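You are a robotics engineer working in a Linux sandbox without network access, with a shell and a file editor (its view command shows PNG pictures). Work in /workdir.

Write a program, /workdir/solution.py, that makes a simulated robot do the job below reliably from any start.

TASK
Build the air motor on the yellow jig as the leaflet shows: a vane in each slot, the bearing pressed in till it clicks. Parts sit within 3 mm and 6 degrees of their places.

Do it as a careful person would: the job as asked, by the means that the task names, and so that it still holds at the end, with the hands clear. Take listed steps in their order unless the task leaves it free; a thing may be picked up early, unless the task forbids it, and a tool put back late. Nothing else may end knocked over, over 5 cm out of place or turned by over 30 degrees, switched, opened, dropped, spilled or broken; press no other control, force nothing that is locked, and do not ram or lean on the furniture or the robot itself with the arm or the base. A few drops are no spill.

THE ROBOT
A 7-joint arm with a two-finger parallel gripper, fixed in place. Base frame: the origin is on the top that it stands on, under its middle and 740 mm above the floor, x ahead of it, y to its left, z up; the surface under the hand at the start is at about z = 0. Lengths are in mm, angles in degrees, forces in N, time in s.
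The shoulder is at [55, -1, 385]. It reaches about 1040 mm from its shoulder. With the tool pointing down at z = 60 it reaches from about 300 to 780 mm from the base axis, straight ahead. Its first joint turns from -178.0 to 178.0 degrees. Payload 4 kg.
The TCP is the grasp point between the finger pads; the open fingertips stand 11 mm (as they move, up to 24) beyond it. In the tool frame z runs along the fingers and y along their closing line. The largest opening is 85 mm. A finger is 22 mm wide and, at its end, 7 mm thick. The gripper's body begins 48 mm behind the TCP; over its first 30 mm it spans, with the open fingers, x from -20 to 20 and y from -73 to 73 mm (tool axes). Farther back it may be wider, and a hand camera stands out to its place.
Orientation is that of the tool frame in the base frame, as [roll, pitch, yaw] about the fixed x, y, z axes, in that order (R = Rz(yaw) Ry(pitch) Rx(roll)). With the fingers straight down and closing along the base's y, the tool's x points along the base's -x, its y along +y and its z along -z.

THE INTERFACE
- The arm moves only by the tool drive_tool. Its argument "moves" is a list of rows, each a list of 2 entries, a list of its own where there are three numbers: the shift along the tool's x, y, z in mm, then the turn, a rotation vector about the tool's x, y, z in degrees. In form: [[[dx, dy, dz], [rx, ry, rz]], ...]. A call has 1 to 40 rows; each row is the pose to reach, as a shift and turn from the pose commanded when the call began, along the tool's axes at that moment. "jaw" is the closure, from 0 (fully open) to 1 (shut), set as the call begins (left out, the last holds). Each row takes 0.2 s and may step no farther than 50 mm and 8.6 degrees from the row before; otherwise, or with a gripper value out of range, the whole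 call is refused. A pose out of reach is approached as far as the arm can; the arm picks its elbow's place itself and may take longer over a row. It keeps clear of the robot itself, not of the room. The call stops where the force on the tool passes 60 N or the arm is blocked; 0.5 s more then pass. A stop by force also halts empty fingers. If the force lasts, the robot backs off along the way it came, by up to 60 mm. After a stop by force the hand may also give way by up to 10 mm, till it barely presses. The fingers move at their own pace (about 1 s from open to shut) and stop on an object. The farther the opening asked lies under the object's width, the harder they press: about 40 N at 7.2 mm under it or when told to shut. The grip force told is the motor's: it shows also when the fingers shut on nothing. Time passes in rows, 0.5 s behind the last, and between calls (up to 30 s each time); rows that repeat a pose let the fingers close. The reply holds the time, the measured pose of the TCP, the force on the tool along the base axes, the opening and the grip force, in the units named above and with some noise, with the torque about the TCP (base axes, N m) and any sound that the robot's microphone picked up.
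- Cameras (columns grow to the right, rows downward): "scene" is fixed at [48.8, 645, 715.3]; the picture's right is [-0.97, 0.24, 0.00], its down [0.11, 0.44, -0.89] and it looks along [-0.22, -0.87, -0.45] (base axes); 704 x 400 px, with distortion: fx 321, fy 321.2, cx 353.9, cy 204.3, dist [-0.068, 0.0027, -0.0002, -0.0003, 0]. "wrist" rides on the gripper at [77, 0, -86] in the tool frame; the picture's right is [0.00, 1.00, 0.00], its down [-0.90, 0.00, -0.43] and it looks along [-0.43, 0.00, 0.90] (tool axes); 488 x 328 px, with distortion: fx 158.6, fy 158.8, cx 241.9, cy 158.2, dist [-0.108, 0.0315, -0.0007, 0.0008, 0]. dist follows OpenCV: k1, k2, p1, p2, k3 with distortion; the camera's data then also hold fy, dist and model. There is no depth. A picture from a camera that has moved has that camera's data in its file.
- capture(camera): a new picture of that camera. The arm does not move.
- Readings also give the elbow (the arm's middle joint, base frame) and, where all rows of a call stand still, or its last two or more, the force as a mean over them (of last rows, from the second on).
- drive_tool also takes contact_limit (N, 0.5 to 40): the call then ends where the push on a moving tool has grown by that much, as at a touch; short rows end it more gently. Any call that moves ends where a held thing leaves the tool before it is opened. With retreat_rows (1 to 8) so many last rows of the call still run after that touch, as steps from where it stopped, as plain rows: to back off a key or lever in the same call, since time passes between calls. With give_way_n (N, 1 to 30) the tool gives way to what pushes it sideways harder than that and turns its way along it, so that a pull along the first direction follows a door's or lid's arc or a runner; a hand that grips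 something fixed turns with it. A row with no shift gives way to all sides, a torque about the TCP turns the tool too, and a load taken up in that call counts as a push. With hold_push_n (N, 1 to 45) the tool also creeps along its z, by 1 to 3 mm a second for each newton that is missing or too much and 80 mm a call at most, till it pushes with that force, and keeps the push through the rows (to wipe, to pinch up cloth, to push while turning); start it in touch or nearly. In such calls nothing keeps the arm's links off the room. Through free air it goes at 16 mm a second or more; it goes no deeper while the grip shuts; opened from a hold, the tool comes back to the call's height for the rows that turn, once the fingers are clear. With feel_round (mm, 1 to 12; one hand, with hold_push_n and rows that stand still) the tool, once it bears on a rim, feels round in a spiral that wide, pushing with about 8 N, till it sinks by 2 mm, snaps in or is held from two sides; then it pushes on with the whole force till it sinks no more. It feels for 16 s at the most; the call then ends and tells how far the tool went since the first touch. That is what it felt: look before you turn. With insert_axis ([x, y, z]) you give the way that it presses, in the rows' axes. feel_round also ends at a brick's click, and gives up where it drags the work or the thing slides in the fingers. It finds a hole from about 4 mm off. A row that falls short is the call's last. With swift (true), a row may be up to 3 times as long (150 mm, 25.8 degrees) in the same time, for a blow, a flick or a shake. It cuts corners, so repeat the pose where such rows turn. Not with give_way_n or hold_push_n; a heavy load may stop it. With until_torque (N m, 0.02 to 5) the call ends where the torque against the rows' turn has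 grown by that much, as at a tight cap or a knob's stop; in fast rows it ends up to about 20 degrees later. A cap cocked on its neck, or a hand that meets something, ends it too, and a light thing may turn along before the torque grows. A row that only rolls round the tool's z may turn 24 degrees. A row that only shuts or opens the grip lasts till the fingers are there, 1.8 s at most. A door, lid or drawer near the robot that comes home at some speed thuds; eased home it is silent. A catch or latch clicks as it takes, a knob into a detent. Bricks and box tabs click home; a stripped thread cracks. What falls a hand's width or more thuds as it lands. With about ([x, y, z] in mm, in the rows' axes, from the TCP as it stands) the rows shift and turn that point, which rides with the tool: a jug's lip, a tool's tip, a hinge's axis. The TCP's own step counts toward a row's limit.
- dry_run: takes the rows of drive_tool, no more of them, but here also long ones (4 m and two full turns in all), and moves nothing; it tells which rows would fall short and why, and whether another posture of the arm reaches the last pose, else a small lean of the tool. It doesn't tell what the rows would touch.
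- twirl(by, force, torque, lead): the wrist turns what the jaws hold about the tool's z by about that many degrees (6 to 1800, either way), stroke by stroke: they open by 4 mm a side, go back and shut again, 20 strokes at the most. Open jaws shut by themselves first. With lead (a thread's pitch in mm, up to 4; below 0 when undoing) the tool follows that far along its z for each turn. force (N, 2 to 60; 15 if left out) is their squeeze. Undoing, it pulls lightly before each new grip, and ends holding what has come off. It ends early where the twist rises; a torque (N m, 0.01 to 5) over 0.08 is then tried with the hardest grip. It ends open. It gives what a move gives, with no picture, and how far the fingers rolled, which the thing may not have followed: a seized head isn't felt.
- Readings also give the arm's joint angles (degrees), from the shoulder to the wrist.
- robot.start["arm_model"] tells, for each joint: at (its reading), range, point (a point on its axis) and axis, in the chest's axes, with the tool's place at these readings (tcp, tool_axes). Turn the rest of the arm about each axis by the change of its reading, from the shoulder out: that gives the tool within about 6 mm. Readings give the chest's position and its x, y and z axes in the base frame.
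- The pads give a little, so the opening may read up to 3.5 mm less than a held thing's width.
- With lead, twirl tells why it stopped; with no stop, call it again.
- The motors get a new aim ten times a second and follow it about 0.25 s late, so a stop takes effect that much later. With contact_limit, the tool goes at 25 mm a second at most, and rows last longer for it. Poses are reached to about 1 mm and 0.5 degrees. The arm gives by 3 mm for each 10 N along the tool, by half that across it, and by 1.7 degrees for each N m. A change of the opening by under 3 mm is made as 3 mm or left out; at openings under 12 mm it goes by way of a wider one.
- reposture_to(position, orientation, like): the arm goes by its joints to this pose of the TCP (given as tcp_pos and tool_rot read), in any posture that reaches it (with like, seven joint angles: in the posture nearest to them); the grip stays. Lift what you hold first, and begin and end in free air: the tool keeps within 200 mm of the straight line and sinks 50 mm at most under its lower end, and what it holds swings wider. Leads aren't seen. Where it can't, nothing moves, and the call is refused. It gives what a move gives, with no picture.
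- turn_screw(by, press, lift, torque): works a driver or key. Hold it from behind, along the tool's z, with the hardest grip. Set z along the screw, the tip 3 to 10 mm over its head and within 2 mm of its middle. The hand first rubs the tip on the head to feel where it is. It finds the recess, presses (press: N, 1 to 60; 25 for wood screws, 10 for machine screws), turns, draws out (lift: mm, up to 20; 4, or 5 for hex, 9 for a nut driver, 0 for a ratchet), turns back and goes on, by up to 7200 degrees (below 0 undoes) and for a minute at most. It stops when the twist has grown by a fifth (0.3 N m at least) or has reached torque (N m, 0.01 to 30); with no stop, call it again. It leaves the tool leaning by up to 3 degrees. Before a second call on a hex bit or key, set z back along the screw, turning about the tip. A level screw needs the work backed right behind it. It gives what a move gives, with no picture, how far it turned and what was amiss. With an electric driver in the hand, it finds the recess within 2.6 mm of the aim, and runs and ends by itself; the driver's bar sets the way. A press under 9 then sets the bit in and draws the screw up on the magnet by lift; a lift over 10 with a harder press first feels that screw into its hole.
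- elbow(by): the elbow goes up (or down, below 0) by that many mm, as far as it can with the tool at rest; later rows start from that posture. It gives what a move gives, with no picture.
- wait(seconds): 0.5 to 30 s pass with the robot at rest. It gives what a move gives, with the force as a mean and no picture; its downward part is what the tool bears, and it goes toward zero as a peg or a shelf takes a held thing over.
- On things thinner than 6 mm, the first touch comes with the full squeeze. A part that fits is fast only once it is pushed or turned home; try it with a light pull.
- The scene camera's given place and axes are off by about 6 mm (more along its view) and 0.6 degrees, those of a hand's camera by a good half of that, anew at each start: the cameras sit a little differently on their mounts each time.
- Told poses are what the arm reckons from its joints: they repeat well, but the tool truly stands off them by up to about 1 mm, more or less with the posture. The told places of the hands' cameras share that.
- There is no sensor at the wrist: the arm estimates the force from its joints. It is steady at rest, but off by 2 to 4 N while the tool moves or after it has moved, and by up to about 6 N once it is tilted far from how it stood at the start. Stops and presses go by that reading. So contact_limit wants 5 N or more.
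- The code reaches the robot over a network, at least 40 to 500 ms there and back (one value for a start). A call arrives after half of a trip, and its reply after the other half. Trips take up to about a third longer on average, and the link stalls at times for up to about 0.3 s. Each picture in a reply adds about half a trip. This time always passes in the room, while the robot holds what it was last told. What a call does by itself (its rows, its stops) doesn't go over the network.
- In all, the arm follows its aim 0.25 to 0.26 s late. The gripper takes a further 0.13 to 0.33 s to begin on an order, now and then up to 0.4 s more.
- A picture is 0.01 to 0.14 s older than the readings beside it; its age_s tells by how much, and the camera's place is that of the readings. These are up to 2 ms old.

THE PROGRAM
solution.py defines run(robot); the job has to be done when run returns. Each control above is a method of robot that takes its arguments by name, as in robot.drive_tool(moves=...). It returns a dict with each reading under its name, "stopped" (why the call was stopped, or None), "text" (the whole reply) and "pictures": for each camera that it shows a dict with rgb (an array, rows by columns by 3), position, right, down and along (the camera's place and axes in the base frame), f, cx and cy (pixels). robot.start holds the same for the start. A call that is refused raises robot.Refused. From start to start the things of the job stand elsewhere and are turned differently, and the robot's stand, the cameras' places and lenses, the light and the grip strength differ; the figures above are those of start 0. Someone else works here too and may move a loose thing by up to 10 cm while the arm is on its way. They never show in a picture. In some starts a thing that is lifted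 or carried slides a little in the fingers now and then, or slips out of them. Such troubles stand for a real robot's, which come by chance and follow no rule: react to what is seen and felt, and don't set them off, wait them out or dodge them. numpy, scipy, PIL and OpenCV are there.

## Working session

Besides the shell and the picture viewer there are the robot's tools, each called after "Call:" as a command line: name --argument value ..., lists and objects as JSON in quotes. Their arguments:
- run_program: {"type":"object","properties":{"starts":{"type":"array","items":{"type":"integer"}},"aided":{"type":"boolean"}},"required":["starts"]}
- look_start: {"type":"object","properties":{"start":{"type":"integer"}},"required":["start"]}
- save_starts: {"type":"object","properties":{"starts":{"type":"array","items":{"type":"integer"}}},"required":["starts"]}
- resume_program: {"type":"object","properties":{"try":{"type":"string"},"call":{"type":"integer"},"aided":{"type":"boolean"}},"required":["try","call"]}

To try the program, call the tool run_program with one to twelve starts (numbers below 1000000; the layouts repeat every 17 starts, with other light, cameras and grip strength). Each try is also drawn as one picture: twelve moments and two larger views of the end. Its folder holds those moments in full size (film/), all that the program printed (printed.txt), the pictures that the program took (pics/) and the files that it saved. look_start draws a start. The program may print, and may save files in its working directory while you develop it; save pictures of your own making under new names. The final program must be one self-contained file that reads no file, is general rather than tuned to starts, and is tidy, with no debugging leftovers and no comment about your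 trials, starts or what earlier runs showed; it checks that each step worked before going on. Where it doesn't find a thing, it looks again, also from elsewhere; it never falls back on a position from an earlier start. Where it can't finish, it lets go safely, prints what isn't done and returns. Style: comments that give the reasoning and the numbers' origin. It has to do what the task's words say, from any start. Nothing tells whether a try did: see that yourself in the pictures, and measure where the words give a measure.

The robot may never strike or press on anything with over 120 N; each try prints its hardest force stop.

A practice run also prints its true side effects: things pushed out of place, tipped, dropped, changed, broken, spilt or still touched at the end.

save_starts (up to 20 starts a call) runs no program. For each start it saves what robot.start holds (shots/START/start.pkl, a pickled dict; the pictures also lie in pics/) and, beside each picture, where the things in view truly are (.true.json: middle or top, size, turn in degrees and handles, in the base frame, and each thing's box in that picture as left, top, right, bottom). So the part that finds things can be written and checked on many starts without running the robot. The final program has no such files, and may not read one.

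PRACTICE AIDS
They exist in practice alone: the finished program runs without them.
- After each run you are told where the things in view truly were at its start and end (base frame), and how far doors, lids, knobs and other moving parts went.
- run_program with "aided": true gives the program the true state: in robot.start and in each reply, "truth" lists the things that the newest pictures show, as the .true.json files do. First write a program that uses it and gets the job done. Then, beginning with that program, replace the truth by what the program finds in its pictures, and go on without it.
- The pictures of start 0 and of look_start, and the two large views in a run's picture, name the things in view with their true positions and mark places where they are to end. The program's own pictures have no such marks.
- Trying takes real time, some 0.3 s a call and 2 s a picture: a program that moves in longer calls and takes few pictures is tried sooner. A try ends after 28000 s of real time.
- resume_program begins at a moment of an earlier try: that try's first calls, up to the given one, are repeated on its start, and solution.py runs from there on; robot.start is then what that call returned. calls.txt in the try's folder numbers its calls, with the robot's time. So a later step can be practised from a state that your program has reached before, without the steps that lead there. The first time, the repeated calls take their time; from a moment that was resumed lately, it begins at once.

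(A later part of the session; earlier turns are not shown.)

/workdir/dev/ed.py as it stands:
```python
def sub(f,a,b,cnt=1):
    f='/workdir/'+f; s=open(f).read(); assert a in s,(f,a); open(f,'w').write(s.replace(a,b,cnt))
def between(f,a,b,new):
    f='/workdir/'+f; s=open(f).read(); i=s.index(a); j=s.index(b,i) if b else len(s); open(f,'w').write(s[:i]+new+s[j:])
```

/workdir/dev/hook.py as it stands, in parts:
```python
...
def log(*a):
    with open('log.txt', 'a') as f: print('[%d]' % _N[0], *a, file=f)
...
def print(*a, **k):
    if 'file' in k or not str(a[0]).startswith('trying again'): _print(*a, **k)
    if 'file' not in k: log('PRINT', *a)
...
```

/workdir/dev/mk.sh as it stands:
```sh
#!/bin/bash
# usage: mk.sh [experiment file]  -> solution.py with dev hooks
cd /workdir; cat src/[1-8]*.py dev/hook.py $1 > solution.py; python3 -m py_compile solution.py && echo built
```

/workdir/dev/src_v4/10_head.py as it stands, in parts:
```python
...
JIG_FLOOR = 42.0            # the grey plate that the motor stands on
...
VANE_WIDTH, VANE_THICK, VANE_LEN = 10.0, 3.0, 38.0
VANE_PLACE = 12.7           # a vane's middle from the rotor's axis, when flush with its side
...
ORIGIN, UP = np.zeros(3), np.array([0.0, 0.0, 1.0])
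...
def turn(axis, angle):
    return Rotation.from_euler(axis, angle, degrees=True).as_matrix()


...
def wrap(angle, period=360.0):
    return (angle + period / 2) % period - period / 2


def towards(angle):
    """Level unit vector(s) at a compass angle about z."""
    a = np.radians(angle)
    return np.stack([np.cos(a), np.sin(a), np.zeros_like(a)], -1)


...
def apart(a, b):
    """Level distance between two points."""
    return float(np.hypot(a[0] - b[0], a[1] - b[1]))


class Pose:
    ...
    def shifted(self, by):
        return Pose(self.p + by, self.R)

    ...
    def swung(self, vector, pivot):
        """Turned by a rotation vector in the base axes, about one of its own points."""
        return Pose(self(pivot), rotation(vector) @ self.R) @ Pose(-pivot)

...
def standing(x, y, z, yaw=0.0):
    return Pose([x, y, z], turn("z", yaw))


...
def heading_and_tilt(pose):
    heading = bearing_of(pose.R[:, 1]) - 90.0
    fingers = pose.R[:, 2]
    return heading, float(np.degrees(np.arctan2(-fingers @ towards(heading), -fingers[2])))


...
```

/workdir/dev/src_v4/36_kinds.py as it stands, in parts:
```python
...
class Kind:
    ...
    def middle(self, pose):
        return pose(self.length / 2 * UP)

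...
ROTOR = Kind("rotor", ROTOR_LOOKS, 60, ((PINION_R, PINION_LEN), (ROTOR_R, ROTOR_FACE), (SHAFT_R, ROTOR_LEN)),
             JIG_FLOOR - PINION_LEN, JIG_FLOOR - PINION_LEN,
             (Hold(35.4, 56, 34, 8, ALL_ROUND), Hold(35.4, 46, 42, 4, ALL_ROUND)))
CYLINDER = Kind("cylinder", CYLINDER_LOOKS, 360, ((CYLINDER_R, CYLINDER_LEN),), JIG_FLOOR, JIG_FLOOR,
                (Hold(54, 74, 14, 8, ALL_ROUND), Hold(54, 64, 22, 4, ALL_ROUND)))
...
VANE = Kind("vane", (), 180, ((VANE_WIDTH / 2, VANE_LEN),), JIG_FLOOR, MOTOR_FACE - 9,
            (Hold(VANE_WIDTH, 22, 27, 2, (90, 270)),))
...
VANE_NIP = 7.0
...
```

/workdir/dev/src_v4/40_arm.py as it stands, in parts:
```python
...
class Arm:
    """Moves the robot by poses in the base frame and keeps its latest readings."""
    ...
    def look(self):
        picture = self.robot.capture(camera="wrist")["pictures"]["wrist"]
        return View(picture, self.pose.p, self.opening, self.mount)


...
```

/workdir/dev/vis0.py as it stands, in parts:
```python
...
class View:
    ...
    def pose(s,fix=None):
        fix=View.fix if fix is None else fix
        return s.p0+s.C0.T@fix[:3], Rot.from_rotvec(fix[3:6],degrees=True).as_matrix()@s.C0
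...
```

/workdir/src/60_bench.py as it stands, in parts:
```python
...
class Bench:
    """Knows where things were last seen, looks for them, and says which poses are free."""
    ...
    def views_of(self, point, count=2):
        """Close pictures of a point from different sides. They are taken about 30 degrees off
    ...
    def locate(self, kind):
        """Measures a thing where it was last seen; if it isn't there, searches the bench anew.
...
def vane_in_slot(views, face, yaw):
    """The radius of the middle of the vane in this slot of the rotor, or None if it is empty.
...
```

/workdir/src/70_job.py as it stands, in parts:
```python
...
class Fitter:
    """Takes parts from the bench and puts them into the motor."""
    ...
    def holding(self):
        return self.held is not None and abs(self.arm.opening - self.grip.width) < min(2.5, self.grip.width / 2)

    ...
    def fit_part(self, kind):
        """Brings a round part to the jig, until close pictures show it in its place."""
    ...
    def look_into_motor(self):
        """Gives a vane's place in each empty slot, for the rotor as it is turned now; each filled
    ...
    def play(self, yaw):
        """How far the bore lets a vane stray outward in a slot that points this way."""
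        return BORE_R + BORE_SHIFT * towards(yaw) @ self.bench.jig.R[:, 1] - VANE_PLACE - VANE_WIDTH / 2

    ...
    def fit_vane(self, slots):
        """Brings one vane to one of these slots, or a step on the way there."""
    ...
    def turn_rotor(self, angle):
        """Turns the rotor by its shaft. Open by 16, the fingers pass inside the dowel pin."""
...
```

```bash
cd /workdir && cat > dev/e21.py <<'EOF'
# landing scatter of nipped vanes without the cylinder, by variant
VARIANTS = {'A': (0.0, 0.0, 7.0, 0.8), 'B': (-0.2, 2.5, 7.0, 1.2), 'C': (0.0, 0.0, 5.5, -0.3), 'D': (1.5, -2.5, 7.0, 0.8)}
Fitter.play = lambda self, yaw: 5.0
def run(robot):
    global VANE_NIP, LOW_RELEASE
    arm = Arm(robot); F = Fitter(arm); B = F.bench
    F.fit_part(ROTOR)
    slots, _, _ = F.look_into_motor()
    face = np.mean([s.p for s in slots], 0)
    names = sorted(VARIANTS); k0 = int(abs(arm.mount[0]) * 1000)
    state = {}
    _tap = Fitter.tap_in
    def tap(self, goal):
        if apart(goal.p, B.jig.p) > 30 or VANE.middle(goal)[2] > 75: return _tap(self, goal)
        out = towards(state['yaw']); low = ORIGIN if goal.R[2, 2] > 0 else VANE_LEN * UP
        state['low'] = True
        _tap(self, goal.swung(state['tilt'] * np.cross(UP, out), low))
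        state['done'] = True
    Fitter.tap_in = tap
    _go = Fitter.let_go
    def go(self):
        if state.get('low') and self.holding():
            v = arm.look(); want = (arm.pose @ self.held)
            T = [t for t in v.truth or [] if t['name'] == 'fibre vane' and np.linalg.norm(VANE.middle(want) - t['centre']) < 6]
            R = turn('z', state['yaw'])
            state['pre'] = (R.T @ (T[0]['centre'] - face), T[0]['tilt'], round(wrap(T[0]['yaw'] - state['yaw'], 180))) if T else None
            state['F'] = R.T @ arm.reply['wrist_force']; state['z'] = VANE.middle(want)[2] - 61
        _go(self)
    Fitter.let_go = go
    B.locate("rack"); _loc = B.locate
    res = []
    for k, slot in enumerate(slots):
        name = names[(k + k0) % len(names)]; off, tilt, VANE_NIP, gap_ = VARIANTS[name]
        LOW_RELEASE = JIG_FLOOR + VANE_NIP + gap_
        state.clear(); state.update(yaw=slot.yaw, tilt=tilt)
        goal = standing(*face + (VANE_PLACE + off) * towards(slot.yaw), slot.yaw)
        for _ in range(3):
            if not B.racked: break
            B.lost = 6
            try: F.fit_vane([goal])
            except Trouble as t: log('TR', t); state.pop('low', 0)
            if state.get('done'): break
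        if state.get('done'): res.append((name, dict(state)))
    views = B.views_of(face, 3)
    T = {tuple(t['centre']): t for v in views for t in v.truth or [] if t['name'] == 'fibre vane'}
    rot = [t['centre'] for v in views for t in v.truth or [] if t['name'] == 'slotted rotor'][0]
    for name, s in res:
        R = turn('z', s['yaw'])
        c = [R.T @ (np.array(c) - face) for c in T]; c = [q for q in c if q[0] > 5 and abs(q[1]) < 4 and q[0] < 30]
        log('RES', name, 'slot', round((s['yaw'] - B.jig.yaw) % 360 / 60) % 6, 'end', c[0] if c else None, 'pic', vane_in_slot(views, face, s['yaw']), 'pre', s.get('pre'), 'F', s.get('F'), 'z %.1f' % s.get('z', 0), 'rot', R.T @ (np.array(rot) - face))
EOF
dev/mk.sh dev/e21.py
```

```text
built
```

Call:
run_program --starts '[53,65,66,67,68,69,70,71,72,73,74,75]' --aided true

```text
start 53: the program ran to its end; ended at 661 s after 361 calls; force stops 0; side effects: none; picture: runs/046_start53/film.png
truly, at the start (base frame, mm): slotted rotor middle [335.0, -153.0, 46.0], turned 58.0 degrees; motor cylinder middle [251.0, -202.0, 19.0], turned 54.0 degrees; fibre vane middle [519.0, -232.0, 25.0], turned 46.0 degrees; fibre vane middle [545.0, -257.0, 25.0], turned 46.0 degrees; fibre vane middle [571.0, -282.0, 25.0], turned 46.0 degrees; fibre vane middle [597.0, -307.0, 25.0], turned 46.0 degrees; fibre vane middle [623.0, -332.0, 25.0], turned 46.0 degrees; fibre vane middle [649.0, -357.0, 25.0], turned 46.0 degrees; end plate middle [366.0, -316.0, 8.0], turned 174.0 degrees; rotor bearing middle [533.0, -64.0, 4.0], turned -140.0 degrees
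truly, at the end (base frame, mm): slotted rotor middle [382.0, -184.0, 58.0], turned 135.0 degrees; motor cylinder middle [251.0, -202.0, 19.0], turned 54.0 degrees; fibre vane middle [499.0, -155.0, 2.0], turned 122.0 degrees; fibre vane middle [385.0, -171.0, 61.0], turned -105.0 degrees; fibre vane middle [570.0, -279.0, 25.0], turned 47.0 degrees; fibre vane middle [595.0, -305.0, 25.0], turned 47.0 degrees; fibre vane middle [622.0, -329.0, 25.0], turned 47.0 degrees; fibre vane middle [648.0, -354.0, 25.0], turned 47.0 degrees; end plate middle [366.0, -316.0, 8.0], turned 174.0 degrees; rotor bearing middle [533.0, -64.0, 4.0], turned -140.0 degrees; rotor block middle [283.0, 0.0, 15.0], turned -45.0 degrees; vane rack middle [583.0, -292.0, 10.0], turned -43.0 degrees; leaflet middle [538.0, 120.0, 133.0], turned -43.0 degrees

start 65: the program ran to its end; ended at 254 s after 118 calls; force stops 0; side effects: none; picture: runs/046_start65/film.png
truly, at the start (base frame, mm): slotted rotor middle [571.0, -203.0, 38.0], turned -47.0 degrees; motor cylinder middle [478.0, -27.0, 19.0], turned 165.0 degrees; fibre vane middle [378.0, -304.0, 25.0], turned 19.0 degrees; fibre vane middle [390.0, -338.0, 25.0], turned 19.0 degrees; fibre vane middle [401.0, -372.0, 25.0], turned 19.0 degrees; fibre vane middle [413.0, -406.0, 25.0], turned 19.0 degrees; fibre vane middle [425.0, -440.0, 25.0], turned 19.0 degrees; fibre vane middle [437.0, -474.0, 25.0], turned 19.0 degrees; end plate middle [725.0, -509.0, 8.0], turned 166.0 degrees; rotor bearing middle [679.0, -372.0, 4.0], turned 90.0 degrees; leaflet middle [649.0, 75.0, 133.0], turned -39.0 degrees; rotor block middle [354.0, 0.0, 15.0], turned -45.0 degrees
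truly, at the end (base frame, mm): slotted rotor middle [453.0, -184.0, 58.0], turned 15.0 degrees; motor cylinder middle [478.0, -27.0, 19.0], turned 165.0 degrees; fibre vane middle [538.0, -261.0, 2.0], turned 33.0 degrees; fibre vane middle [511.0, -317.0, 2.0], turned -23.0 degrees; fibre vane middle [510.0, -282.0, 2.0], turned 70.0 degrees; fibre vane middle [465.0, -204.0, 64.0], turned -54.0 degrees; fibre vane middle [425.0, -440.0, 25.0], turned 19.0 degrees; fibre vane middle [437.0, -474.0, 25.0], turned 19.0 degrees; end plate middle [725.0, -509.0, 8.0], turned 166.0 degrees; rotor bearing middle [679.0, -372.0, 4.0], turned 90.0 degrees; vane rack middle [407.0, -389.0, 10.0], turned -71.0 degrees; rotor block middle [354.0, 0.0, 15.0], turned -45.0 degrees; leaflet middle [649.0, 75.0, 133.0], turned -39.0 degrees

start 66: the program ran to its end; ended at 703 s after 351 calls; force stops 0; side effects: none; picture: runs/046_start66/film.png
truly, at the start (base frame, mm): slotted rotor middle [303.0, 390.0, 38.0], turned -64.0 degrees; motor cylinder middle [468.0, 94.0, 19.0], turned 133.0 degrees; end plate middle [637.0, 566.0, 8.0], turned -26.0 degrees; rotor bearing middle [270.0, 325.0, 4.0], turned -164.0 degrees; leaflet middle [123.0, 521.0, 133.0], turned 44.0 degrees; rotor block middle [177.0, 177.0, 15.0], turned 45.0 degrees
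truly, at the end (base frame, mm): slotted rotor middle [361.0, 276.0, 58.0], turned -143.0 degrees; motor cylinder middle [468.0, 94.0, 19.0], turned 133.0 degrees; fibre vane middle [471.0, 190.0, 25.0], turned 115.0 degrees; fibre vane middle [371.0, 284.0, 61.0], turned -143.0 degrees; fibre vane middle [536.0, 220.0, 25.0], turned 115.0 degrees; end plate middle [637.0, 566.0, 8.0], turned -26.0 degrees; rotor bearing middle [270.0, 325.0, 4.0], turned -164.0 degrees; vane rack middle [553.0, 227.0, 10.0], turned 25.0 degrees; rotor block middle [177.0, 177.0, 15.0], turned 45.0 degrees; leaflet middle [123.0, 521.0, 133.0], turned 44.0 degrees

start 67: the program ran to its end; ended at 689 s after 383 calls; force stops 0; side effects: none; picture: runs/046_start67/film.png
truly, at the start (base frame, mm): slotted rotor middle [408.0, -248.0, 38.0], turned -111.0 degrees; motor cylinder middle [371.0, -131.0, 19.0], turned -104.0 degrees; fibre vane middle [583.0, -305.0, 25.0], turned 49.0 degrees; fibre vane middle [610.0, -328.0, 25.0], turned 49.0 degrees; fibre vane middle [637.0, -352.0, 25.0], turned 49.0 degrees; fibre vane middle [664.0, -375.0, 25.0], turned 49.0 degrees; fibre vane middle [691.0, -399.0, 25.0], turned 49.0 degrees; fibre vane middle [719.0, -423.0, 25.0], turned 49.0 degrees; end plate middle [646.0, -67.0, 8.0], turned 38.0 degrees; rotor bearing middle [542.0, -476.0, 4.0], turned -69.0 degrees; rotor block middle [424.0, 0.0, 15.0], turned -45.0 degrees
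truly, at the end (base frame, mm): slotted rotor middle [524.0, -184.0, 58.0], turned -52.0 degrees; motor cylinder middle [371.0, -131.0, 19.0], turned -104.0 degrees; fibre vane middle [538.0, -182.0, 61.0], turned 8.0 degrees; fibre vane middle [607.0, -327.0, 25.0], turned 49.0 degrees; fibre vane middle [633.0, -350.0, 25.0], turned 49.0 degrees; fibre vane middle [661.0, -373.0, 25.0], turned 49.0 degrees; fibre vane middle [689.0, -397.0, 25.0], turned 49.0 degrees; fibre vane middle [716.0, -421.0, 25.0], turned 49.0 degrees; end plate middle [646.0, -67.0, 8.0], turned 38.0 degrees; rotor bearing middle [542.0, -476.0, 4.0], turned -69.0 degrees; rotor block middle [424.0, 0.0, 15.0], turned -45.0 degrees; vane rack middle [648.0, -362.0, 10.0], turned -41.0 degrees; leaflet middle [819.0, -4.0, 133.0], turned -44.0 degrees

start 68: the program ran to its end; ended at 667 s after 370 calls; force stops 0; side effects: none; picture: runs/046_start68/film.png
truly, at the start (base frame, mm): slotted rotor middle [591.0, -326.0, 38.0], turned -67.0 degrees; motor cylinder middle [387.0, -353.0, 19.0], turned 144.0 degrees; fibre vane middle [553.0, -405.0, 25.0], turned 41.0 degrees; fibre vane middle [576.0, -432.0, 25.0], turned 41.0 degrees; fibre vane middle [600.0, -459.0, 25.0], turned 41.0 degrees; fibre vane middle [624.0, -486.0, 25.0], turned 41.0 degrees; fibre vane middle [648.0, -513.0, 25.0], turned 41.0 degrees; fibre vane middle [672.0, -540.0, 25.0], turned 41.0 degrees; end plate middle [529.0, -187.0, 8.0], turned -117.0 degrees; rotor bearing middle [443.0, -565.0, 4.0], turned -164.0 degrees; rotor block middle [354.0, -71.0, 15.0], turned -45.0 degrees; leaflet middle [705.0, -115.0, 133.0], turned -41.0 degrees
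truly, at the end (base frame, mm): slotted rotor middle [453.0, -255.0, 58.0], turned 10.0 degrees; motor cylinder middle [387.0, -353.0, 19.0], turned 144.0 degrees; fibre vane middle [473.0, -251.0, 61.0], turned 11.0 degrees; fibre vane middle [563.0, -419.0, 25.0], turned 41.0 degrees; fibre vane middle [585.0, -445.0, 25.0], turned 42.0 degrees; fibre vane middle [607.0, -467.0, 21.0], turned 42.0 degrees; fibre vane middle [649.0, -513.0, 21.0], turned 41.0 degrees; fibre vane middle [661.0, -528.0, 38.0], turned 42.0 degrees; end plate middle [529.0, -187.0, 8.0], turned -117.0 degrees; rotor bearing middle [443.0, -565.0, 4.0], turned -164.0 degrees; rotor block middle [354.0, -71.0, 15.0], turned -45.0 degrees; vane rack middle [599.0, -459.0, 10.0], turned -48.0 degrees; leaflet middle [705.0, -115.0, 133.0], turned -41.0 degrees

start 69: the program ran to its end; ended at 648 s after 368 calls; force stops 0; side effects: none; picture: runs/046_start69/film.png
truly, at the start (base frame, mm): slotted rotor middle [381.0, -291.0, 38.0], turned -26.0 degrees; motor cylinder middle [483.0, 52.0, 19.0], turned -14.0 degrees; fibre vane middle [565.0, -343.0, 25.0], turned 73.0 degrees; fibre vane middle [634.0, -364.0, 25.0], turned 73.0 degrees; fibre vane middle [669.0, -374.0, 25.0], turned 73.0 degrees; end plate middle [542.0, -484.0, 8.0], turned 125.0 degrees; rotor bearing middle [483.0, -285.0, 4.0], turned -175.0 degrees; vane rack middle [651.0, -369.0, 10.0], turned -17.0 degrees; leaflet middle [755.0, 4.0, 133.0], turned -45.0 degrees; rotor block middle [354.0, 0.0, 15.0], turned -45.0 degrees
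truly, at the end (base frame, mm): slotted rotor middle [453.0, -184.0, 58.0], turned 79.0 degrees; motor cylinder middle [483.0, 52.0, 19.0], turned -14.0 degrees; fibre vane middle [456.0, -170.0, 61.0], turned 78.0 degrees; fibre vane middle [587.0, -348.0, 25.0], turned 73.0 degrees; fibre vane middle [449.0, -200.0, 61.0], turned 79.0 degrees; fibre vane middle [655.0, -370.0, 25.0], turned 73.0 degrees; fibre vane middle [685.0, -379.0, 21.0], turned 73.0 degrees; fibre vane middle [731.0, -393.0, 38.0], turned 73.0 degrees; end plate middle [542.0, -484.0, 8.0], turned 125.0 degrees; rotor bearing middle [483.0, -285.0, 4.0], turned -175.0 degrees; rotor block middle [354.0, 0.0, 15.0], turned -45.0 degrees; vane rack middle [639.0, -365.0, 10.0], turned -17.0 degrees; leaflet middle [755.0, 4.0, 133.0], turned -45.0 degrees

start 70: the program ran to its end; ended at 731 s after 351 calls; force stops 0; side effects: none; picture: runs/046_start70/film.png
truly, at the start (base frame, mm): slotted rotor middle [335.0, -153.0, 46.0], turned 58.0 degrees; motor cylinder middle [251.0, -203.0, 19.0], turned 54.0 degrees; end plate middle [366.0, -316.0, 8.0], turned 174.0 degrees; rotor bearing middle [533.0, -64.0, 4.0], turned -141.0 degrees; vane rack middle [584.0, -295.0, 10.0], turned -44.0 degrees; leaflet middle [538.0, 120.0, 133.0], turned -43.0 degrees
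truly, at the end (base frame, mm): slotted rotor middle [382.0, -184.0, 58.0], turned 136.0 degrees; motor cylinder middle [251.0, -203.0, 19.0], turned 54.0 degrees; fibre vane middle [518.0, -232.0, 25.0], turned 45.0 degrees; fibre vane middle [406.0, -180.0, 65.0], turned 29.0 degrees; fibre vane middle [570.0, -281.0, 25.0], turned 46.0 degrees; fibre vane middle [425.0, -318.0, 2.0], turned 171.0 degrees; fibre vane middle [622.0, -330.0, 25.0], turned 46.0 degrees; fibre vane middle [397.0, -198.0, 61.0], turned -44.0 degrees; end plate middle [366.0, -316.0, 8.0], turned 174.0 degrees; rotor bearing middle [533.0, -64.0, 4.0], turned -141.0 degrees; rotor block middle [283.0, 0.0, 15.0], turned -45.0 degrees; vane rack middle [583.0, -293.0, 10.0], turned -44.0 degrees; leaflet middle [538.0, 120.0, 133.0], turned -43.0 degrees

start 71: the program ran to its end; ended at 646 s after 323 calls; force stops 0; side effects: none; picture: runs/046_start71/film.png
truly, at the start (base frame, mm): slotted rotor middle [104.0, -249.0, 38.0], turned 101.0 degrees; motor cylinder middle [16.0, -390.0, 19.0], turned 179.0 degrees; fibre vane middle [216.0, -632.0, 25.0], turned -9.0 degrees; fibre vane middle [210.0, -667.0, 25.0], turned -9.0 degrees; fibre vane middle [204.0, -703.0, 25.0], turned -9.0 degrees; fibre vane middle [199.0, -738.0, 25.0], turned -9.0 degrees; fibre vane middle [193.0, -774.0, 25.0], turned -9.0 degrees; fibre vane middle [187.0, -809.0, 25.0], turned -9.0 degrees; end plate middle [288.0, -408.0, 8.0], turned -165.0 degrees; rotor bearing middle [102.0, -344.0, 4.0], turned 78.0 degrees; rotor block middle [200.0, -250.0, 15.0], turned -90.0 degrees; vane rack middle [202.0, -720.0, 10.0], turned -99.0 degrees; leaflet middle [484.0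, -461.0, 133.0], turned -91.0 degrees
truly, at the end (base frame, mm): slotted rotor middle [140.0, -450.0, 58.0], turned 160.0 degrees; motor cylinder middle [16.0, -390.0, 19.0], turned 179.0 degrees; fibre vane middle [138.0, -437.0, 61.0], turned -82.0 degrees; fibre vane middle [126.0, -461.0, 61.0], turned 37.0 degrees; fibre vane middle [210.0, -666.0, 25.0], turned -9.0 degrees; fibre vane middle [203.0, -702.0, 25.0], turned -9.0 degrees; fibre vane middle [195.0, -751.0, 21.0], turned -9.0 degrees; fibre vane middle [192.0, -774.0, 25.0], turned -9.0 degrees; end plate middle [288.0, -408.0, 8.0], turned -165.0 degrees; rotor bearing middle [102.0, -344.0, 4.0], turned 78.0 degrees; rotor block middle [200.0, -250.0, 15.0], turned -90.0 degrees; vane rack middle [206.0, -684.0, 10.0], turned -99.0 degrees; leaflet middle [484.0, -461.0, 133.0], turned -91.0 degrees

start 72: the program ran to its end; ended at 785 s after 358 calls; force stops 0; side effects: none; picture: runs/046_start72/film.png
truly, at the start (base frame, mm): slotted rotor middle [403.0, -97.0, 38.0], turned 35.0 degrees; motor cylinder middle [353.0, -239.0, 19.0], turned -158.0 degrees; fibre vane middle [497.0, -273.0, 25.0], turned 22.0 degrees; fibre vane middle [510.0, -307.0, 25.0], turned 22.0 degrees; fibre vane middle [524.0, -340.0, 25.0], turned 22.0 degrees; fibre vane middle [537.0, -374.0, 25.0], turned 22.0 degrees; fibre vane middle [550.0, -407.0, 25.0], turned 22.0 degrees; end plate middle [476.0, 65.0, 8.0], turned -46.0 degrees; rotor bearing middle [502.0, -458.0, 4.0], turned -45.0 degrees; vane rack middle [530.0, -357.0, 10.0], turned -68.0 degrees
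truly, at the end (base frame, mm): slotted rotor middle [488.0, -149.0, 58.0], turned 82.0 degrees; motor cylinder middle [353.0, -239.0, 19.0], turned -158.0 degrees; fibre vane middle [498.0, -274.0, 25.0], turned 22.0 degrees; fibre vane middle [510.0, -306.0, 25.0], turned 22.0 degrees; fibre vane middle [525.0, -340.0, 25.0], turned 22.0 degrees; fibre vane middle [458.0, -260.0, 2.0], turned -47.0 degrees; end plate middle [476.0, 65.0, 8.0], turned -46.0 degrees; rotor bearing middle [502.0, -458.0, 4.0], turned -45.0 degrees; vane rack middle [531.0, -356.0, 10.0], turned -68.0 degrees; rotor block middle [389.0, 36.0, 15.0], turned -45.0 degrees; leaflet middle [703.0, 102.0, 133.0], turned -44.0 degrees

start 73: the program ran to its end; ended at 782 s after 371 calls; force stops 0; side effects: none; picture: runs/046_start73/film.png
truly, at the start (base frame, mm): slotted rotor middle [326.0, -293.0, 38.0], turned 115.0 degrees; motor cylinder middle [469.0, -137.0, 19.0], turned 68.0 degrees; fibre vane middle [523.0, -403.0, 25.0], turned 70.0 degrees; end plate middle [360.0, -382.0, 8.0], turned 68.0 degrees; rotor bearing middle [638.0, -315.0, 4.0], turned 116.0 degrees; rotor block middle [354.0, -71.0, 15.0], turned -45.0 degrees; vane rack middle [607.0, -434.0, 10.0], turned -20.0 degrees; leaflet middle [730.0, -142.0, 133.0], turned -49.0 degrees
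truly, at the end (base frame, mm): slotted rotor middle [453.0, -255.0, 58.0], turned -164.0 degrees; motor cylinder middle [469.0, -137.0, 19.0], turned 68.0 degrees; fibre vane middle [547.0, -247.0, 2.0], turned 83.0 degrees; fibre vane middle [555.0, -415.0, 25.0], turned 70.0 degrees; fibre vane middle [589.0, -428.0, 25.0], turned 70.0 degrees; fibre vane middle [623.0, -439.0, 25.0], turned 70.0 degrees; fibre vane middle [656.0, -452.0, 25.0], turned 70.0 degrees; fibre vane middle [450.0, -267.0, 61.0], turned 75.0 degrees; end plate middle [360.0, -382.0, 8.0], turned 68.0 degrees; rotor bearing middle [638.0, -315.0, 4.0], turned 116.0 degrees; rotor block middle [354.0, -71.0, 15.0], turned -45.0 degrees; vane rack middle [606.0, -434.0, 10.0], turned -20.0 degrees; leaflet middle [730.0, -142.0, 133.0], turned -49.0 degrees

start 74: the program ran to its end; ended at 794 s after 414 calls; force stops 0; side effects: none; picture: runs/046_start74/film.png
truly, at the start (base frame, mm): slotted rotor middle [538.0, -81.0, 38.0], turned -15.0 degrees; motor cylinder middle [522.0, 15.0, 19.0], turned -157.0 degrees; fibre vane middle [449.0, -213.0, 25.0], turned 59.0 degrees; fibre vane middle [480.0, -232.0, 25.0], turned 59.0 degrees; fibre vane middle [511.0, -250.0, 25.0], turned 59.0 degrees; fibre vane middle [541.0, -269.0, 25.0], turned 59.0 degrees; fibre vane middle [572.0, -288.0, 25.0], turned 59.0 degrees; fibre vane middle [603.0, -307.0, 25.0], turned 59.0 degrees; end plate middle [344.0, -130.0, 8.0], turned 80.0 degrees; rotor bearing middle [560.0, -157.0, 4.0], turned -95.0 degrees; leaflet middle [578.0, 202.0, 133.0], turned -39.0 degrees; rotor block middle [318.0, 106.0, 15.0], turned -45.0 degrees
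truly, at the end (base frame, mm): slotted rotor middle [417.0, -78.0, 58.0], turned 18.0 degrees; motor cylinder middle [522.0, 15.0, 19.0], turned -157.0 degrees; fibre vane middle [455.0, 23.0, 2.0], turned 2.0 degrees; fibre vane middle [461.0, 71.0, 2.0], turned -8.0 degrees; fibre vane middle [527.0, -255.0, 21.0], turned 81.0 degrees; fibre vane middle [414.0, -92.0, 61.0], turned 77.0 degrees; fibre vane middle [572.0, -289.0, 25.0], turned 59.0 degrees; fibre vane middle [604.0, -306.0, 25.0], turned 59.0 degrees; end plate middle [344.0, -130.0, 8.0], turned 80.0 degrees; rotor bearing middle [560.0, -157.0, 4.0], turned -95.0 degrees; vane rack middle [526.0, -260.0, 10.0], turned -31.0 degrees; rotor block middle [318.0, 106.0, 15.0], turned -45.0 degrees; leaflet middle [578.0, 202.0, 133.0], turned -39.0 degrees

start 75: the program ran to its end; ended at 764 s after 360 calls; force stops 0; side effects: none; picture: runs/046_start75/film.png
truly, at the start (base frame, mm): slotted rotor middle [524.0, -175.0, 38.0], turned 174.0 degrees; motor cylinder middle [238.0, -251.0, 19.0], turned 65.0 degrees; fibre vane middle [550.0, -400.0, 25.0], turned 70.0 degrees; fibre vane middle [584.0, -413.0, 25.0], turned 70.0 degrees; fibre vane middle [618.0, -425.0, 25.0], turned 70.0 degrees; fibre vane middle [652.0, -437.0, 25.0], turned 70.0 degrees; fibre vane middle [685.0, -449.0, 25.0], turned 70.0 degrees; fibre vane middle [719.0, -462.0, 25.0], turned 70.0 degrees; end plate middle [362.0, -421.0, 8.0], turned 121.0 degrees; rotor bearing middle [572.0, -283.0, 4.0], turned -173.0 degrees; leaflet middle [736.0, -155.0, 133.0], turned -43.0 degrees; rotor block middle [354.0, -71.0, 15.0], turned -45.0 degrees
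truly, at the end (base frame, mm): slotted rotor middle [453.0, -254.0, 58.0], turned -105.0 degrees; motor cylinder middle [238.0, -251.0, 19.0], turned 65.0 degrees; fibre vane middle [550.0, -401.0, 25.0], turned 70.0 degrees; fibre vane middle [584.0, -413.0, 25.0], turned 70.0 degrees; fibre vane middle [617.0, -426.0, 25.0], turned 70.0 degrees; fibre vane middle [454.0, -310.0, 10.0], turned -40.0 degrees; fibre vane middle [639.0, -229.0, 2.0], turned 78.0 degrees; fibre vane middle [472.0, -257.0, 50.0], turned 58.0 degrees; end plate middle [362.0, -421.0, 8.0], turned 121.0 degrees; rotor bearing middle [572.0, -283.0, 4.0], turned -173.0 degrees; rotor block middle [354.0, -71.0, 15.0], turned -45.0 degrees; vane rack middle [634.0, -431.0, 10.0], turned -20.0 degrees; leaflet middle [736.0, -155.0, 133.0], turned -43.0 degrees
```

```bash
cd /workdir && grep -v 'measure rack' runs/046_start67/log.txt | sed -n '8,45p' | cut -c1-150; grep -h RES runs/046_*/log.txt | cut -c1-190
```

```text
[19]   hold first share 0.77 shift [-0.6 -0.1 -0. ] turn [-0.  -0.   0.9] | true-est [-0.5  0.3 -0. ] yaw -1 tilt 0
[19] set_in rotor 0 left 0.0 err [-0.3  0.1] F [-0.9, 0.1, 0.8]
[21] measure rotor [ 523.6 -183.8   58. ] 15.3 share 0.83  | true-est [ 0.4 -0.2  0. ] yaw -0 tilt 0 [0.83, 0.83, 0.51]
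[23] motor [ 0.2 -0.3] yaw 0.3 share 0.85 litter 1 ['180:15.9', '240:15.7'] | V 
[27] route vane w 3.0 14.0 to [ 541.6 -181.8   49.8] [(79, 0), (36, 0)]
[27] take: left 0.0 err [-0.4 -0.6  0. ] F [0.6, -0.2, 0.7]
[27]   shut 3.3
[27] tap (0.0, 0.0) z 50 left 31.5 F [0.5 0.5 1.2]
[27] tap (0.0, -0.8) z 50 left 31.2 F [1.2 0.2 1. ]
[27] tap (0.0, 0.8) z 50 left -0.2 F [-0.8  1.   1.2]
[30] route vane w 3.0 14.0 to [ 532.5 -173.1   50.2] [(80, 0), (-85, 0)]
[30] take: left -0.4 err [-0.7  0.6 -0.4] F [-1.2, 0.0, -0.4]
[30]   shut 3.3
[30] tap (0.0, 0.0) z 50 left 29.7 F [-0.2  0.7  1.3]
[30] tap (0.0, -0.8) z 50 left 29.8 F [-0.5  0.5  1.4]
[30] tap (0.0, 0.8) z 50 left 29.5 F [-0.4 -0.2  0.2]
[30] tap (-1.3, 0.0) z 50 left 29.3 F [ 0.  -0.7  1. ]
[30] tap (1.3, 0.0) z 50 left 29.3 F [-0.6 -0.1  1.3]
[30] tap (-1.3, -0.8) z 50 left 29.2 F [-1.1 -0.2  0.7]
[30] tap (-1.3, 0.8) z 50 left 28.9 F [-1.4  0.2  0.2]
[30] tap (1.3, -0.8) z 50 left 28.8 F [-1.  -0.3  0.7]
[30] tap (1.3, 0.8) z 50 left 28.9 F [-1.1  0.1  0.8]
[30] tap (0.0, -1.6) z 50 left 28.9 F [-1.1 -0.2  1.5]
[30] tap (0.0, 1.6) z 50 left 28.5 F [-0.3 -0.7  0.3]
[30] tap (-1.3, -1.6) z 50 left 28.5 F [ 0.  -0.7  1.1]
[30] tap (-1.3, 1.6) z 50 left 28.5 F [-0.3 -0.   2. ]
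[30] tap (1.3, -1.6) z 50 left 28.4 F [0.1 0.7 2.5]
[30] tap (1.3, 1.6) z 50 left 28.1 F [-0.2  0.2  1.9]
[30] tap (0.0, -2.4000000000000004) z 50 left 26.1 F [-0.5 -1.6  1.9]
[30] tap (0.0, 2.4000000000000004) z 50 left 28.1 F [-0.3  0.   1. ]
[30] tap (-2.6, 0.0) z 50 left 28.0 F [-0.7 -0.1  0.8]
[30] tap (2.6, 0.0) z 50 left 27.7 F [-0.2  0.6  0.7]
[30] tap (-2.6, -0.8) z 50 left 27.8 F [0.9 0.1 0.9]
[30] tap (-2.6, 0.8) z 50 left 27.7 F [-0.1 -0.4  1.5]
[31] TR the vane doesn't go into its slot
[33] route vane w 3.0 14.0 to [ 532.5 -173.1   50.2] [(81, 0), (-85, 0)]
[33] take: left 0.5 err [-1.3 -0.4  0.5] F [-0.4, -0.5, 0.8]
[33]   shut 3.3
[43] RES D slot 1 end None pic None pre (array([ 13.6,   1.5, -13. ]), 2, 0) F [-0.3  1.2  2.4] z 7.7 rot [ -4.8   2.3 -22. ]
[37] RES D slot 0 end [ 13.4   0.4 -16. ] pic 12.95 pre (array([ 12.7,  -0.3, -12. ]), 3, 0) F [ 0.1 -0.1 -0.8] z 7.6 rot [ -9.3   5.9 -22. ]
[42] RES D slot 0 end [ 11.5   3.4 -19. ] pic 16.45 pre (array([ 12.2,   2.7, -10. ]), 1, 0) F [0.2 0.1 0.8] z 7.7 rot [ -1.3   4.7 -22. ]
[44] RES A slot 1 end [  9.2   0.8 -19. ] pic 10.2 pre (array([ 11.4,   1.2, -13. ]), 1, 0) F [-0.8  1.   1.2] z 7.6 rot [ -4.8   2.6 -22. ]
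[41] RES D slot 2 end [ 16.4   3.3 -19. ] pic None pre None F [0.6 2.4 0.6] z 7.7 rot [  2.1   2.8 -22. ]
[43] RES D slot 1 end None pic 15.45 pre (array([17.2, -0.7, -9. ]), 2, 0) F [1.  0.3 1.5] z 8.0 rot [ -3.4   7.3 -22. ]
[43] RES B slot 0 end [ 12.5   1.1 -19. ] pic 13.2 pre (array([ 13.2,   0.4, -11. ]), 2, 0) F [-1.   1.   0.4] z 8.2 rot [ -8.    0.7 -22. ]
[43] RES D slot 3 end [ 15.   -1.9 -19. ] pic 17.45 pre (array([ 15. ,  -1.9, -10. ]), 2, 0) F [ 1.6 -3.1  1.3] z 8.2 rot [  2.   -3.7 -22. ]
[44] RES D slot 1 end None pic None pre (array([ 13.5,   1.5, -11. ]), 3, 0) F [-0.4 -0.4  0. ] z 8.3 rot [ -4.9   2.3 -22. ]
```

```bash
cd /workdir && cat > dev/e21.py <<'EOF'
# landing scatter of nipped vanes in the wide slots, by variant: (offset, tilt, nip, gap)
VARIANTS = {'A': (0.0, 0.0, 7.0, 0.8), 'B': (-0.2, 2.5, 7.0, 1.2), 'C': (0.0, 0.0, 5.5, -0.3), 'D': (1.5, -2.5, 7.0, 0.8)}
def run(robot):
    global VANE_NIP, LOW_RELEASE
    arm = Arm(robot); F = Fitter(arm); B = F.bench
    F.fit_part(ROTOR); F.fit_part(CYLINDER)
    names = sorted(VARIANTS); k = int(abs(arm.mount[0]) * 1000)
    state = {}; last = {}
    _tap, _go, _views = Fitter.tap_in, Fitter.let_go, Bench.views_of
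    def tap(self, goal):
        if apart(goal.p, B.jig.p) > 30 or VANE.middle(goal)[2] > 75: return _tap(self, goal)
        out = towards(state['yaw']); low = ORIGIN if goal.R[2, 2] > 0 else VANE_LEN * UP
        state['low'] = True
        _tap(self, goal.swung(state['tilt'] * np.cross(UP, out), low))
        state['done'] = True
    def go(self):
        if state.pop('low', 0) and self.holding():
            v = arm.look(); want = (arm.pose @ self.held)
            T = [t for t in v.truth or [] if t['name'] == 'fibre vane' and np.linalg.norm(VANE.middle(want) - t['centre']) < 6]
            R = turn('z', state['yaw'])
            state['pre'] = (R.T @ (T[0]['centre'] - B.jig.p), T[0]['tilt'], round(wrap(T[0]['yaw'] - state['yaw'], 180))) if T else None
            state['z'] = VANE.middle(want)[2] - 61; state['side'] = round((R.T @ (arm.pose.p - VANE.middle(want)))[0]); state['cam'] = round(wrap(heading_and_tilt(arm.pose)[0] - state['yaw']))
        _go(self)
    def views(self, *a):
        last['v'] = _views(self, *a); return last['v']
    Fitter.tap_in, Fitter.let_go, Bench.views_of = tap, go, views
    for _ in range(16):
        try:
            slots, strays, litter = F.look_into_motor()
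            if state.get('done'):
                R = turn('z', state['yaw'])
                T = {tuple(t['centre']) for v in last['v'] for t in v.truth or [] if t['name'] == 'fibre vane'}
                c = [q for q in (R.T @ (np.array(c) - B.jig.p) for c in T) if 5 < q[0] < 30 and abs(q[1]) < 4]
                pic = [s + VANE_PLACE for y, s in strays if abs(wrap(y - state['yaw'])) < 20]
                log('RES', state['name'], 'slot', round((state['yaw'] - B.jig.yaw) % 360 / 60) % 6, 'end %.1f' % (c[0][0] if c else np.nan), 'pic %.1f' % (pic[0] if pic else np.nan), 'pre', state.get('pre'), 'z %.1f' % state.get('z', 0), state.get('side'), state.get('cam'))
                k += 1
            state.clear()
            if not slots or not B.racked or litter is not None: return
            slot = max(slots, key=lambda s: F.play(s.yaw))
            if F.play(slot.yaw) < 4.2:
                F.turn_rotor(max((-120, 120, -60, 60), key=lambda a: sum(F.play(s.yaw + a) > 4.2 for s in slots)) - wrap(B.built[ROTOR].yaw - B.jig.yaw, 60)); continue
            name = names[k % len(names)]; off, tilt, VANE_NIP, gap_ = VARIANTS[name]
            LOW_RELEASE = JIG_FLOOR + VANE_NIP + gap_
            state.update(yaw=slot.yaw, tilt=tilt, name=name)
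            F.fit_vane(sorted(slots, key=lambda s: s is slot)[:-1] + [slot.shifted((off - 0.5) * towards(slot.yaw))])
        except Trouble as t:
            log('TR', t); state.clear()
EOF
cat > dev/var.py <<'EOF'
import sys,glob,re,numpy as np
D={}
for f in sum((glob.glob(f'runs/{r}_*/log.txt') for r in sys.argv[1:]),[]):
    for l in open(f):
        m=re.search(r'RES (\w+) slot (\d) end (\S+) pic (\S+)',l)
        if m: D.setdefault(m[1],[]).append((float(m[3]),float(m[4])))
for k in sorted(D):
    a=np.nanmean(np.array(D[k]),1); print(k,len(a),'mean %.2f sd %.2f'%(np.nanmean(a),np.nanstd(a)),' '.join('%.1f'%x for x in np.sort(a)))
EOF
dev/mk.sh dev/e21.py
```

```text
built
```

Call:
run_program --starts '[53,65,67,69]' --aided true

```text
start 53: the program ran to its end; ended at 464 s after 193 calls; force stops 0; side effects: none; picture: runs/047_start53/film.png
truly, at the start (base frame, mm): slotted rotor middle [335.0, -153.0, 46.0], turned 58.0 degrees; motor cylinder middle [251.0, -202.0, 19.0], turned 54.0 degrees; fibre vane middle [519.0, -232.0, 25.0], turned 46.0 degrees; fibre vane middle [545.0, -257.0, 25.0], turned 46.0 degrees; fibre vane middle [571.0, -282.0, 25.0], turned 46.0 degrees; fibre vane middle [597.0, -307.0, 25.0], turned 46.0 degrees; fibre vane middle [623.0, -332.0, 25.0], turned 46.0 degrees; fibre vane middle [649.0, -357.0, 25.0], turned 46.0 degrees; end plate middle [366.0, -316.0, 8.0], turned 174.0 degrees; rotor bearing middle [533.0, -64.0, 4.0], turned -140.0 degrees
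truly, at the end (base frame, mm): slotted rotor middle [382.0, -184.0, 58.0], turned 16.0 degrees; motor cylinder middle [382.0, -184.0, 61.0], turned -45.0 degrees; fibre vane middle [379.0, -197.0, 61.0], turned -99.0 degrees; fibre vane middle [394.0, -195.0, 61.0], turned 143.0 degrees; fibre vane middle [395.0, -180.0, 61.0], turned 17.0 degrees; fibre vane middle [369.0, -188.0, 61.0], turned 15.0 degrees; fibre vane middle [372.0, -175.0, 61.0], turned 136.0 degrees; end plate middle [366.0, -316.0, 8.0], turned 174.0 degrees; rotor bearing middle [533.0, -64.0, 4.0], turned -140.0 degrees; rotor block middle [283.0, 0.0, 15.0], turned -45.0 degrees; vane rack middle [584.0, -295.0, 10.0], turned -44.0 degrees; leaflet middle [538.0, 120.0, 133.0], turned -43.0 degrees

start 65: the program ran to its end; ended at 402 s after 177 calls; force stops 0; side effects: none; picture: runs/047_start65/film.png
truly, at the start (base frame, mm): slotted rotor middle [571.0, -203.0, 38.0], turned -47.0 degrees; motor cylinder middle [478.0, -27.0, 19.0], turned 165.0 degrees; fibre vane middle [378.0, -304.0, 25.0], turned 19.0 degrees; fibre vane middle [390.0, -338.0, 25.0], turned 19.0 degrees; fibre vane middle [401.0, -372.0, 25.0], turned 19.0 degrees; fibre vane middle [413.0, -406.0, 25.0], turned 19.0 degrees; fibre vane middle [425.0, -440.0, 25.0], turned 19.0 degrees; fibre vane middle [437.0, -474.0, 25.0], turned 19.0 degrees; end plate middle [725.0, -509.0, 8.0], turned 166.0 degrees; rotor bearing middle [679.0, -372.0, 4.0], turned 90.0 degrees; leaflet middle [649.0, 75.0, 133.0], turned -39.0 degrees; rotor block middle [354.0, 0.0, 15.0], turned -45.0 degrees
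truly, at the end (base frame, mm): slotted rotor middle [453.0, -184.0, 58.0], turned 15.0 degrees; motor cylinder middle [452.0, -184.0, 61.0], turned -45.0 degrees; fibre vane middle [449.0, -197.0, 61.0], turned 76.0 degrees; fibre vane middle [440.0, -187.0, 61.0], turned 13.0 degrees; fibre vane middle [462.0, -194.0, 61.0], turned 134.0 degrees; fibre vane middle [444.0, -175.0, 61.0], turned 135.0 degrees; fibre vane middle [465.0, -181.0, 61.0], turned 15.0 degrees; end plate middle [725.0, -509.0, 8.0], turned 166.0 degrees; rotor bearing middle [679.0, -372.0, 4.0], turned 90.0 degrees; rotor block middle [354.0, 0.0, 15.0], turned -45.0 degrees; vane rack middle [408.0, -390.0, 10.0], turned -71.0 degrees; leaflet middle [649.0, 75.0, 133.0], turned -39.0 degrees

start 67: the program ran to its end; ended at 441 s after 187 calls; force stops 0; side effects: none; picture: runs/047_start67/film.png
truly, at the start (base frame, mm): slotted rotor middle [408.0, -248.0, 38.0], turned -111.0 degrees; motor cylinder middle [371.0, -131.0, 19.0], turned -104.0 degrees; fibre vane middle [583.0, -305.0, 25.0], turned 49.0 degrees; fibre vane middle [610.0, -328.0, 25.0], turned 49.0 degrees; fibre vane middle [637.0, -352.0, 25.0], turned 49.0 degrees; fibre vane middle [664.0, -375.0, 25.0], turned 49.0 degrees; fibre vane middle [691.0, -399.0, 25.0], turned 49.0 degrees; fibre vane middle [719.0, -423.0, 25.0], turned 49.0 degrees; end plate middle [646.0, -67.0, 8.0], turned 38.0 degrees; rotor bearing middle [542.0, -476.0, 4.0], turned -69.0 degrees; rotor block middle [424.0, 0.0, 15.0], turned -45.0 degrees
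truly, at the end (base frame, mm): slotted rotor middle [523.0, -184.0, 58.0], turned -42.0 degrees; motor cylinder middle [524.0, -184.0, 61.0], turned -45.0 degrees; fibre vane middle [535.0, -180.0, 61.0], turned 16.0 degrees; fibre vane middle [510.0, -188.0, 61.0], turned 15.0 degrees; fibre vane middle [520.0, -197.0, 61.0], turned 78.0 degrees; fibre vane middle [512.0, -174.0, 61.0], turned 140.0 degrees; fibre vane middle [533.0, -193.0, 61.0], turned 138.0 degrees; end plate middle [646.0, -67.0, 8.0], turned 38.0 degrees; rotor bearing middle [542.0, -476.0, 4.0], turned -69.0 degrees; rotor block middle [424.0, 0.0, 15.0], turned -45.0 degrees; vane rack middle [651.0, -364.0, 10.0], turned -41.0 degrees; leaflet middle [819.0, -4.0, 133.0], turned -44.0 degrees

start 69: the program ran to its end; ended at 422 s after 188 calls; force stops 0; side effects: none; picture: runs/047_start69/film.png
truly, at the start (base frame, mm): slotted rotor middle [381.0, -291.0, 38.0], turned -26.0 degrees; motor cylinder middle [483.0, 52.0, 19.0], turned -14.0 degrees; fibre vane middle [565.0, -343.0, 25.0], turned 73.0 degrees; fibre vane middle [634.0, -364.0, 25.0], turned 73.0 degrees; fibre vane middle [669.0, -374.0, 25.0], turned 73.0 degrees; end plate middle [542.0, -484.0, 8.0], turned 125.0 degrees; rotor bearing middle [483.0, -285.0, 4.0], turned -175.0 degrees; vane rack middle [651.0, -369.0, 10.0], turned -17.0 degrees; leaflet middle [755.0, 4.0, 133.0], turned -45.0 degrees; rotor block middle [354.0, 0.0, 15.0], turned -45.0 degrees
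truly, at the end (base frame, mm): slotted rotor middle [452.0, -184.0, 58.0], turned 76.0 degrees; motor cylinder middle [453.0, -184.0, 61.0], turned -44.0 degrees; fibre vane middle [465.0, -180.0, 61.0], turned -165.0 degrees; fibre vane middle [449.0, -197.0, 61.0], turned 74.0 degrees; fibre vane middle [439.0, -188.0, 61.0], turned 16.0 degrees; fibre vane middle [443.0, -175.0, 61.0], turned 133.0 degrees; fibre vane middle [462.0, -193.0, 61.0], turned 135.0 degrees; fibre vane middle [457.0, -166.0, 61.0], turned 79.0 degrees; end plate middle [542.0, -484.0, 8.0], turned 125.0 degrees; rotor bearing middle [483.0, -285.0, 4.0], turned -175.0 degrees; rotor block middle [354.0, 0.0, 15.0], turned -45.0 degrees; vane rack middle [651.0, -369.0, 10.0], turned -16.0 degrees; leaflet middle [755.0, 4.0, 133.0], turned -45.0 degrees
```

```bash
cd /workdir && grep -h 'RES\|TR' runs/047_*/log.txt | cut -c1-130; python3 dev/var.py 047
```

```text
[33] RES D slot 1 end 15.9 pic 16.4 pre (array([13.7, -0.1, 68. ]), 3, 1) z 7.2 5 -180
[38] RES A slot 2 end 13.0 pic 13.9 pre (array([13., -0., 68.]), 0, 0) z 7.4 7 0
[45] RES B slot 1 end 13.7 pic 13.9 pre (array([13.7, -0.4, 69. ]), 2, 0) z 8.6 8 -180
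[33] RES B slot 2 end 11.8 pic 12.7 pre (array([12.8,  0.4, 66. ]), 2, 0) z 7.9 8 0
[34] RES B slot 1 end 11.8 pic 12.7 pre (array([12.7, -0.5, 69. ]), 2, 0) z 8.0 8 180
[33] RES B slot 1 end 13.9 pic 13.4 pre (array([12.9, -0.7, 69. ]), 2, 0) z 8.3 9 -180
A 1 mean 13.45 sd 0.00 13.4
B 4 mean 12.99 sd 0.74 12.2 12.2 13.7 13.8
D 1 mean 16.15 sd 0.00 16.1
```

```bash
cd /workdir && python3 - <<'EOF'
exec(open('dev/ed.py').read())
sub('dev/e21.py',"LOW_RELEASE = JIG_FLOOR + VANE_NIP + gap_","LOW_RELEASE = JIG_FLOOR + VANE_NIP + 0.8; k += 1")
sub('dev/e21.py',"                k += 1\n","")
sub('dev/e21.py',"name=name)","name=name, dz=gap_ - 0.8)")
sub('dev/e21.py',"np.cross(UP, out), low))","np.cross(UP, out), low).shifted(state['dz'] * UP))")
sub('dev/e21.py',"'D': (1.5, -2.5, 7.0, 0.8)","'D': (0.5, 4.5, 7.0, 1.7)")
sub('dev/e21.py',"'D': (0.5, 4.5","'D': (-0.2, 4.5")
sub('dev/e21.py',"(0.0, 0.0, 5.5, -0.3)","(0.0, 0.0, 5.8, 0.0)")
EOF
dev/mk.sh dev/e21.py
```

```text
built
```

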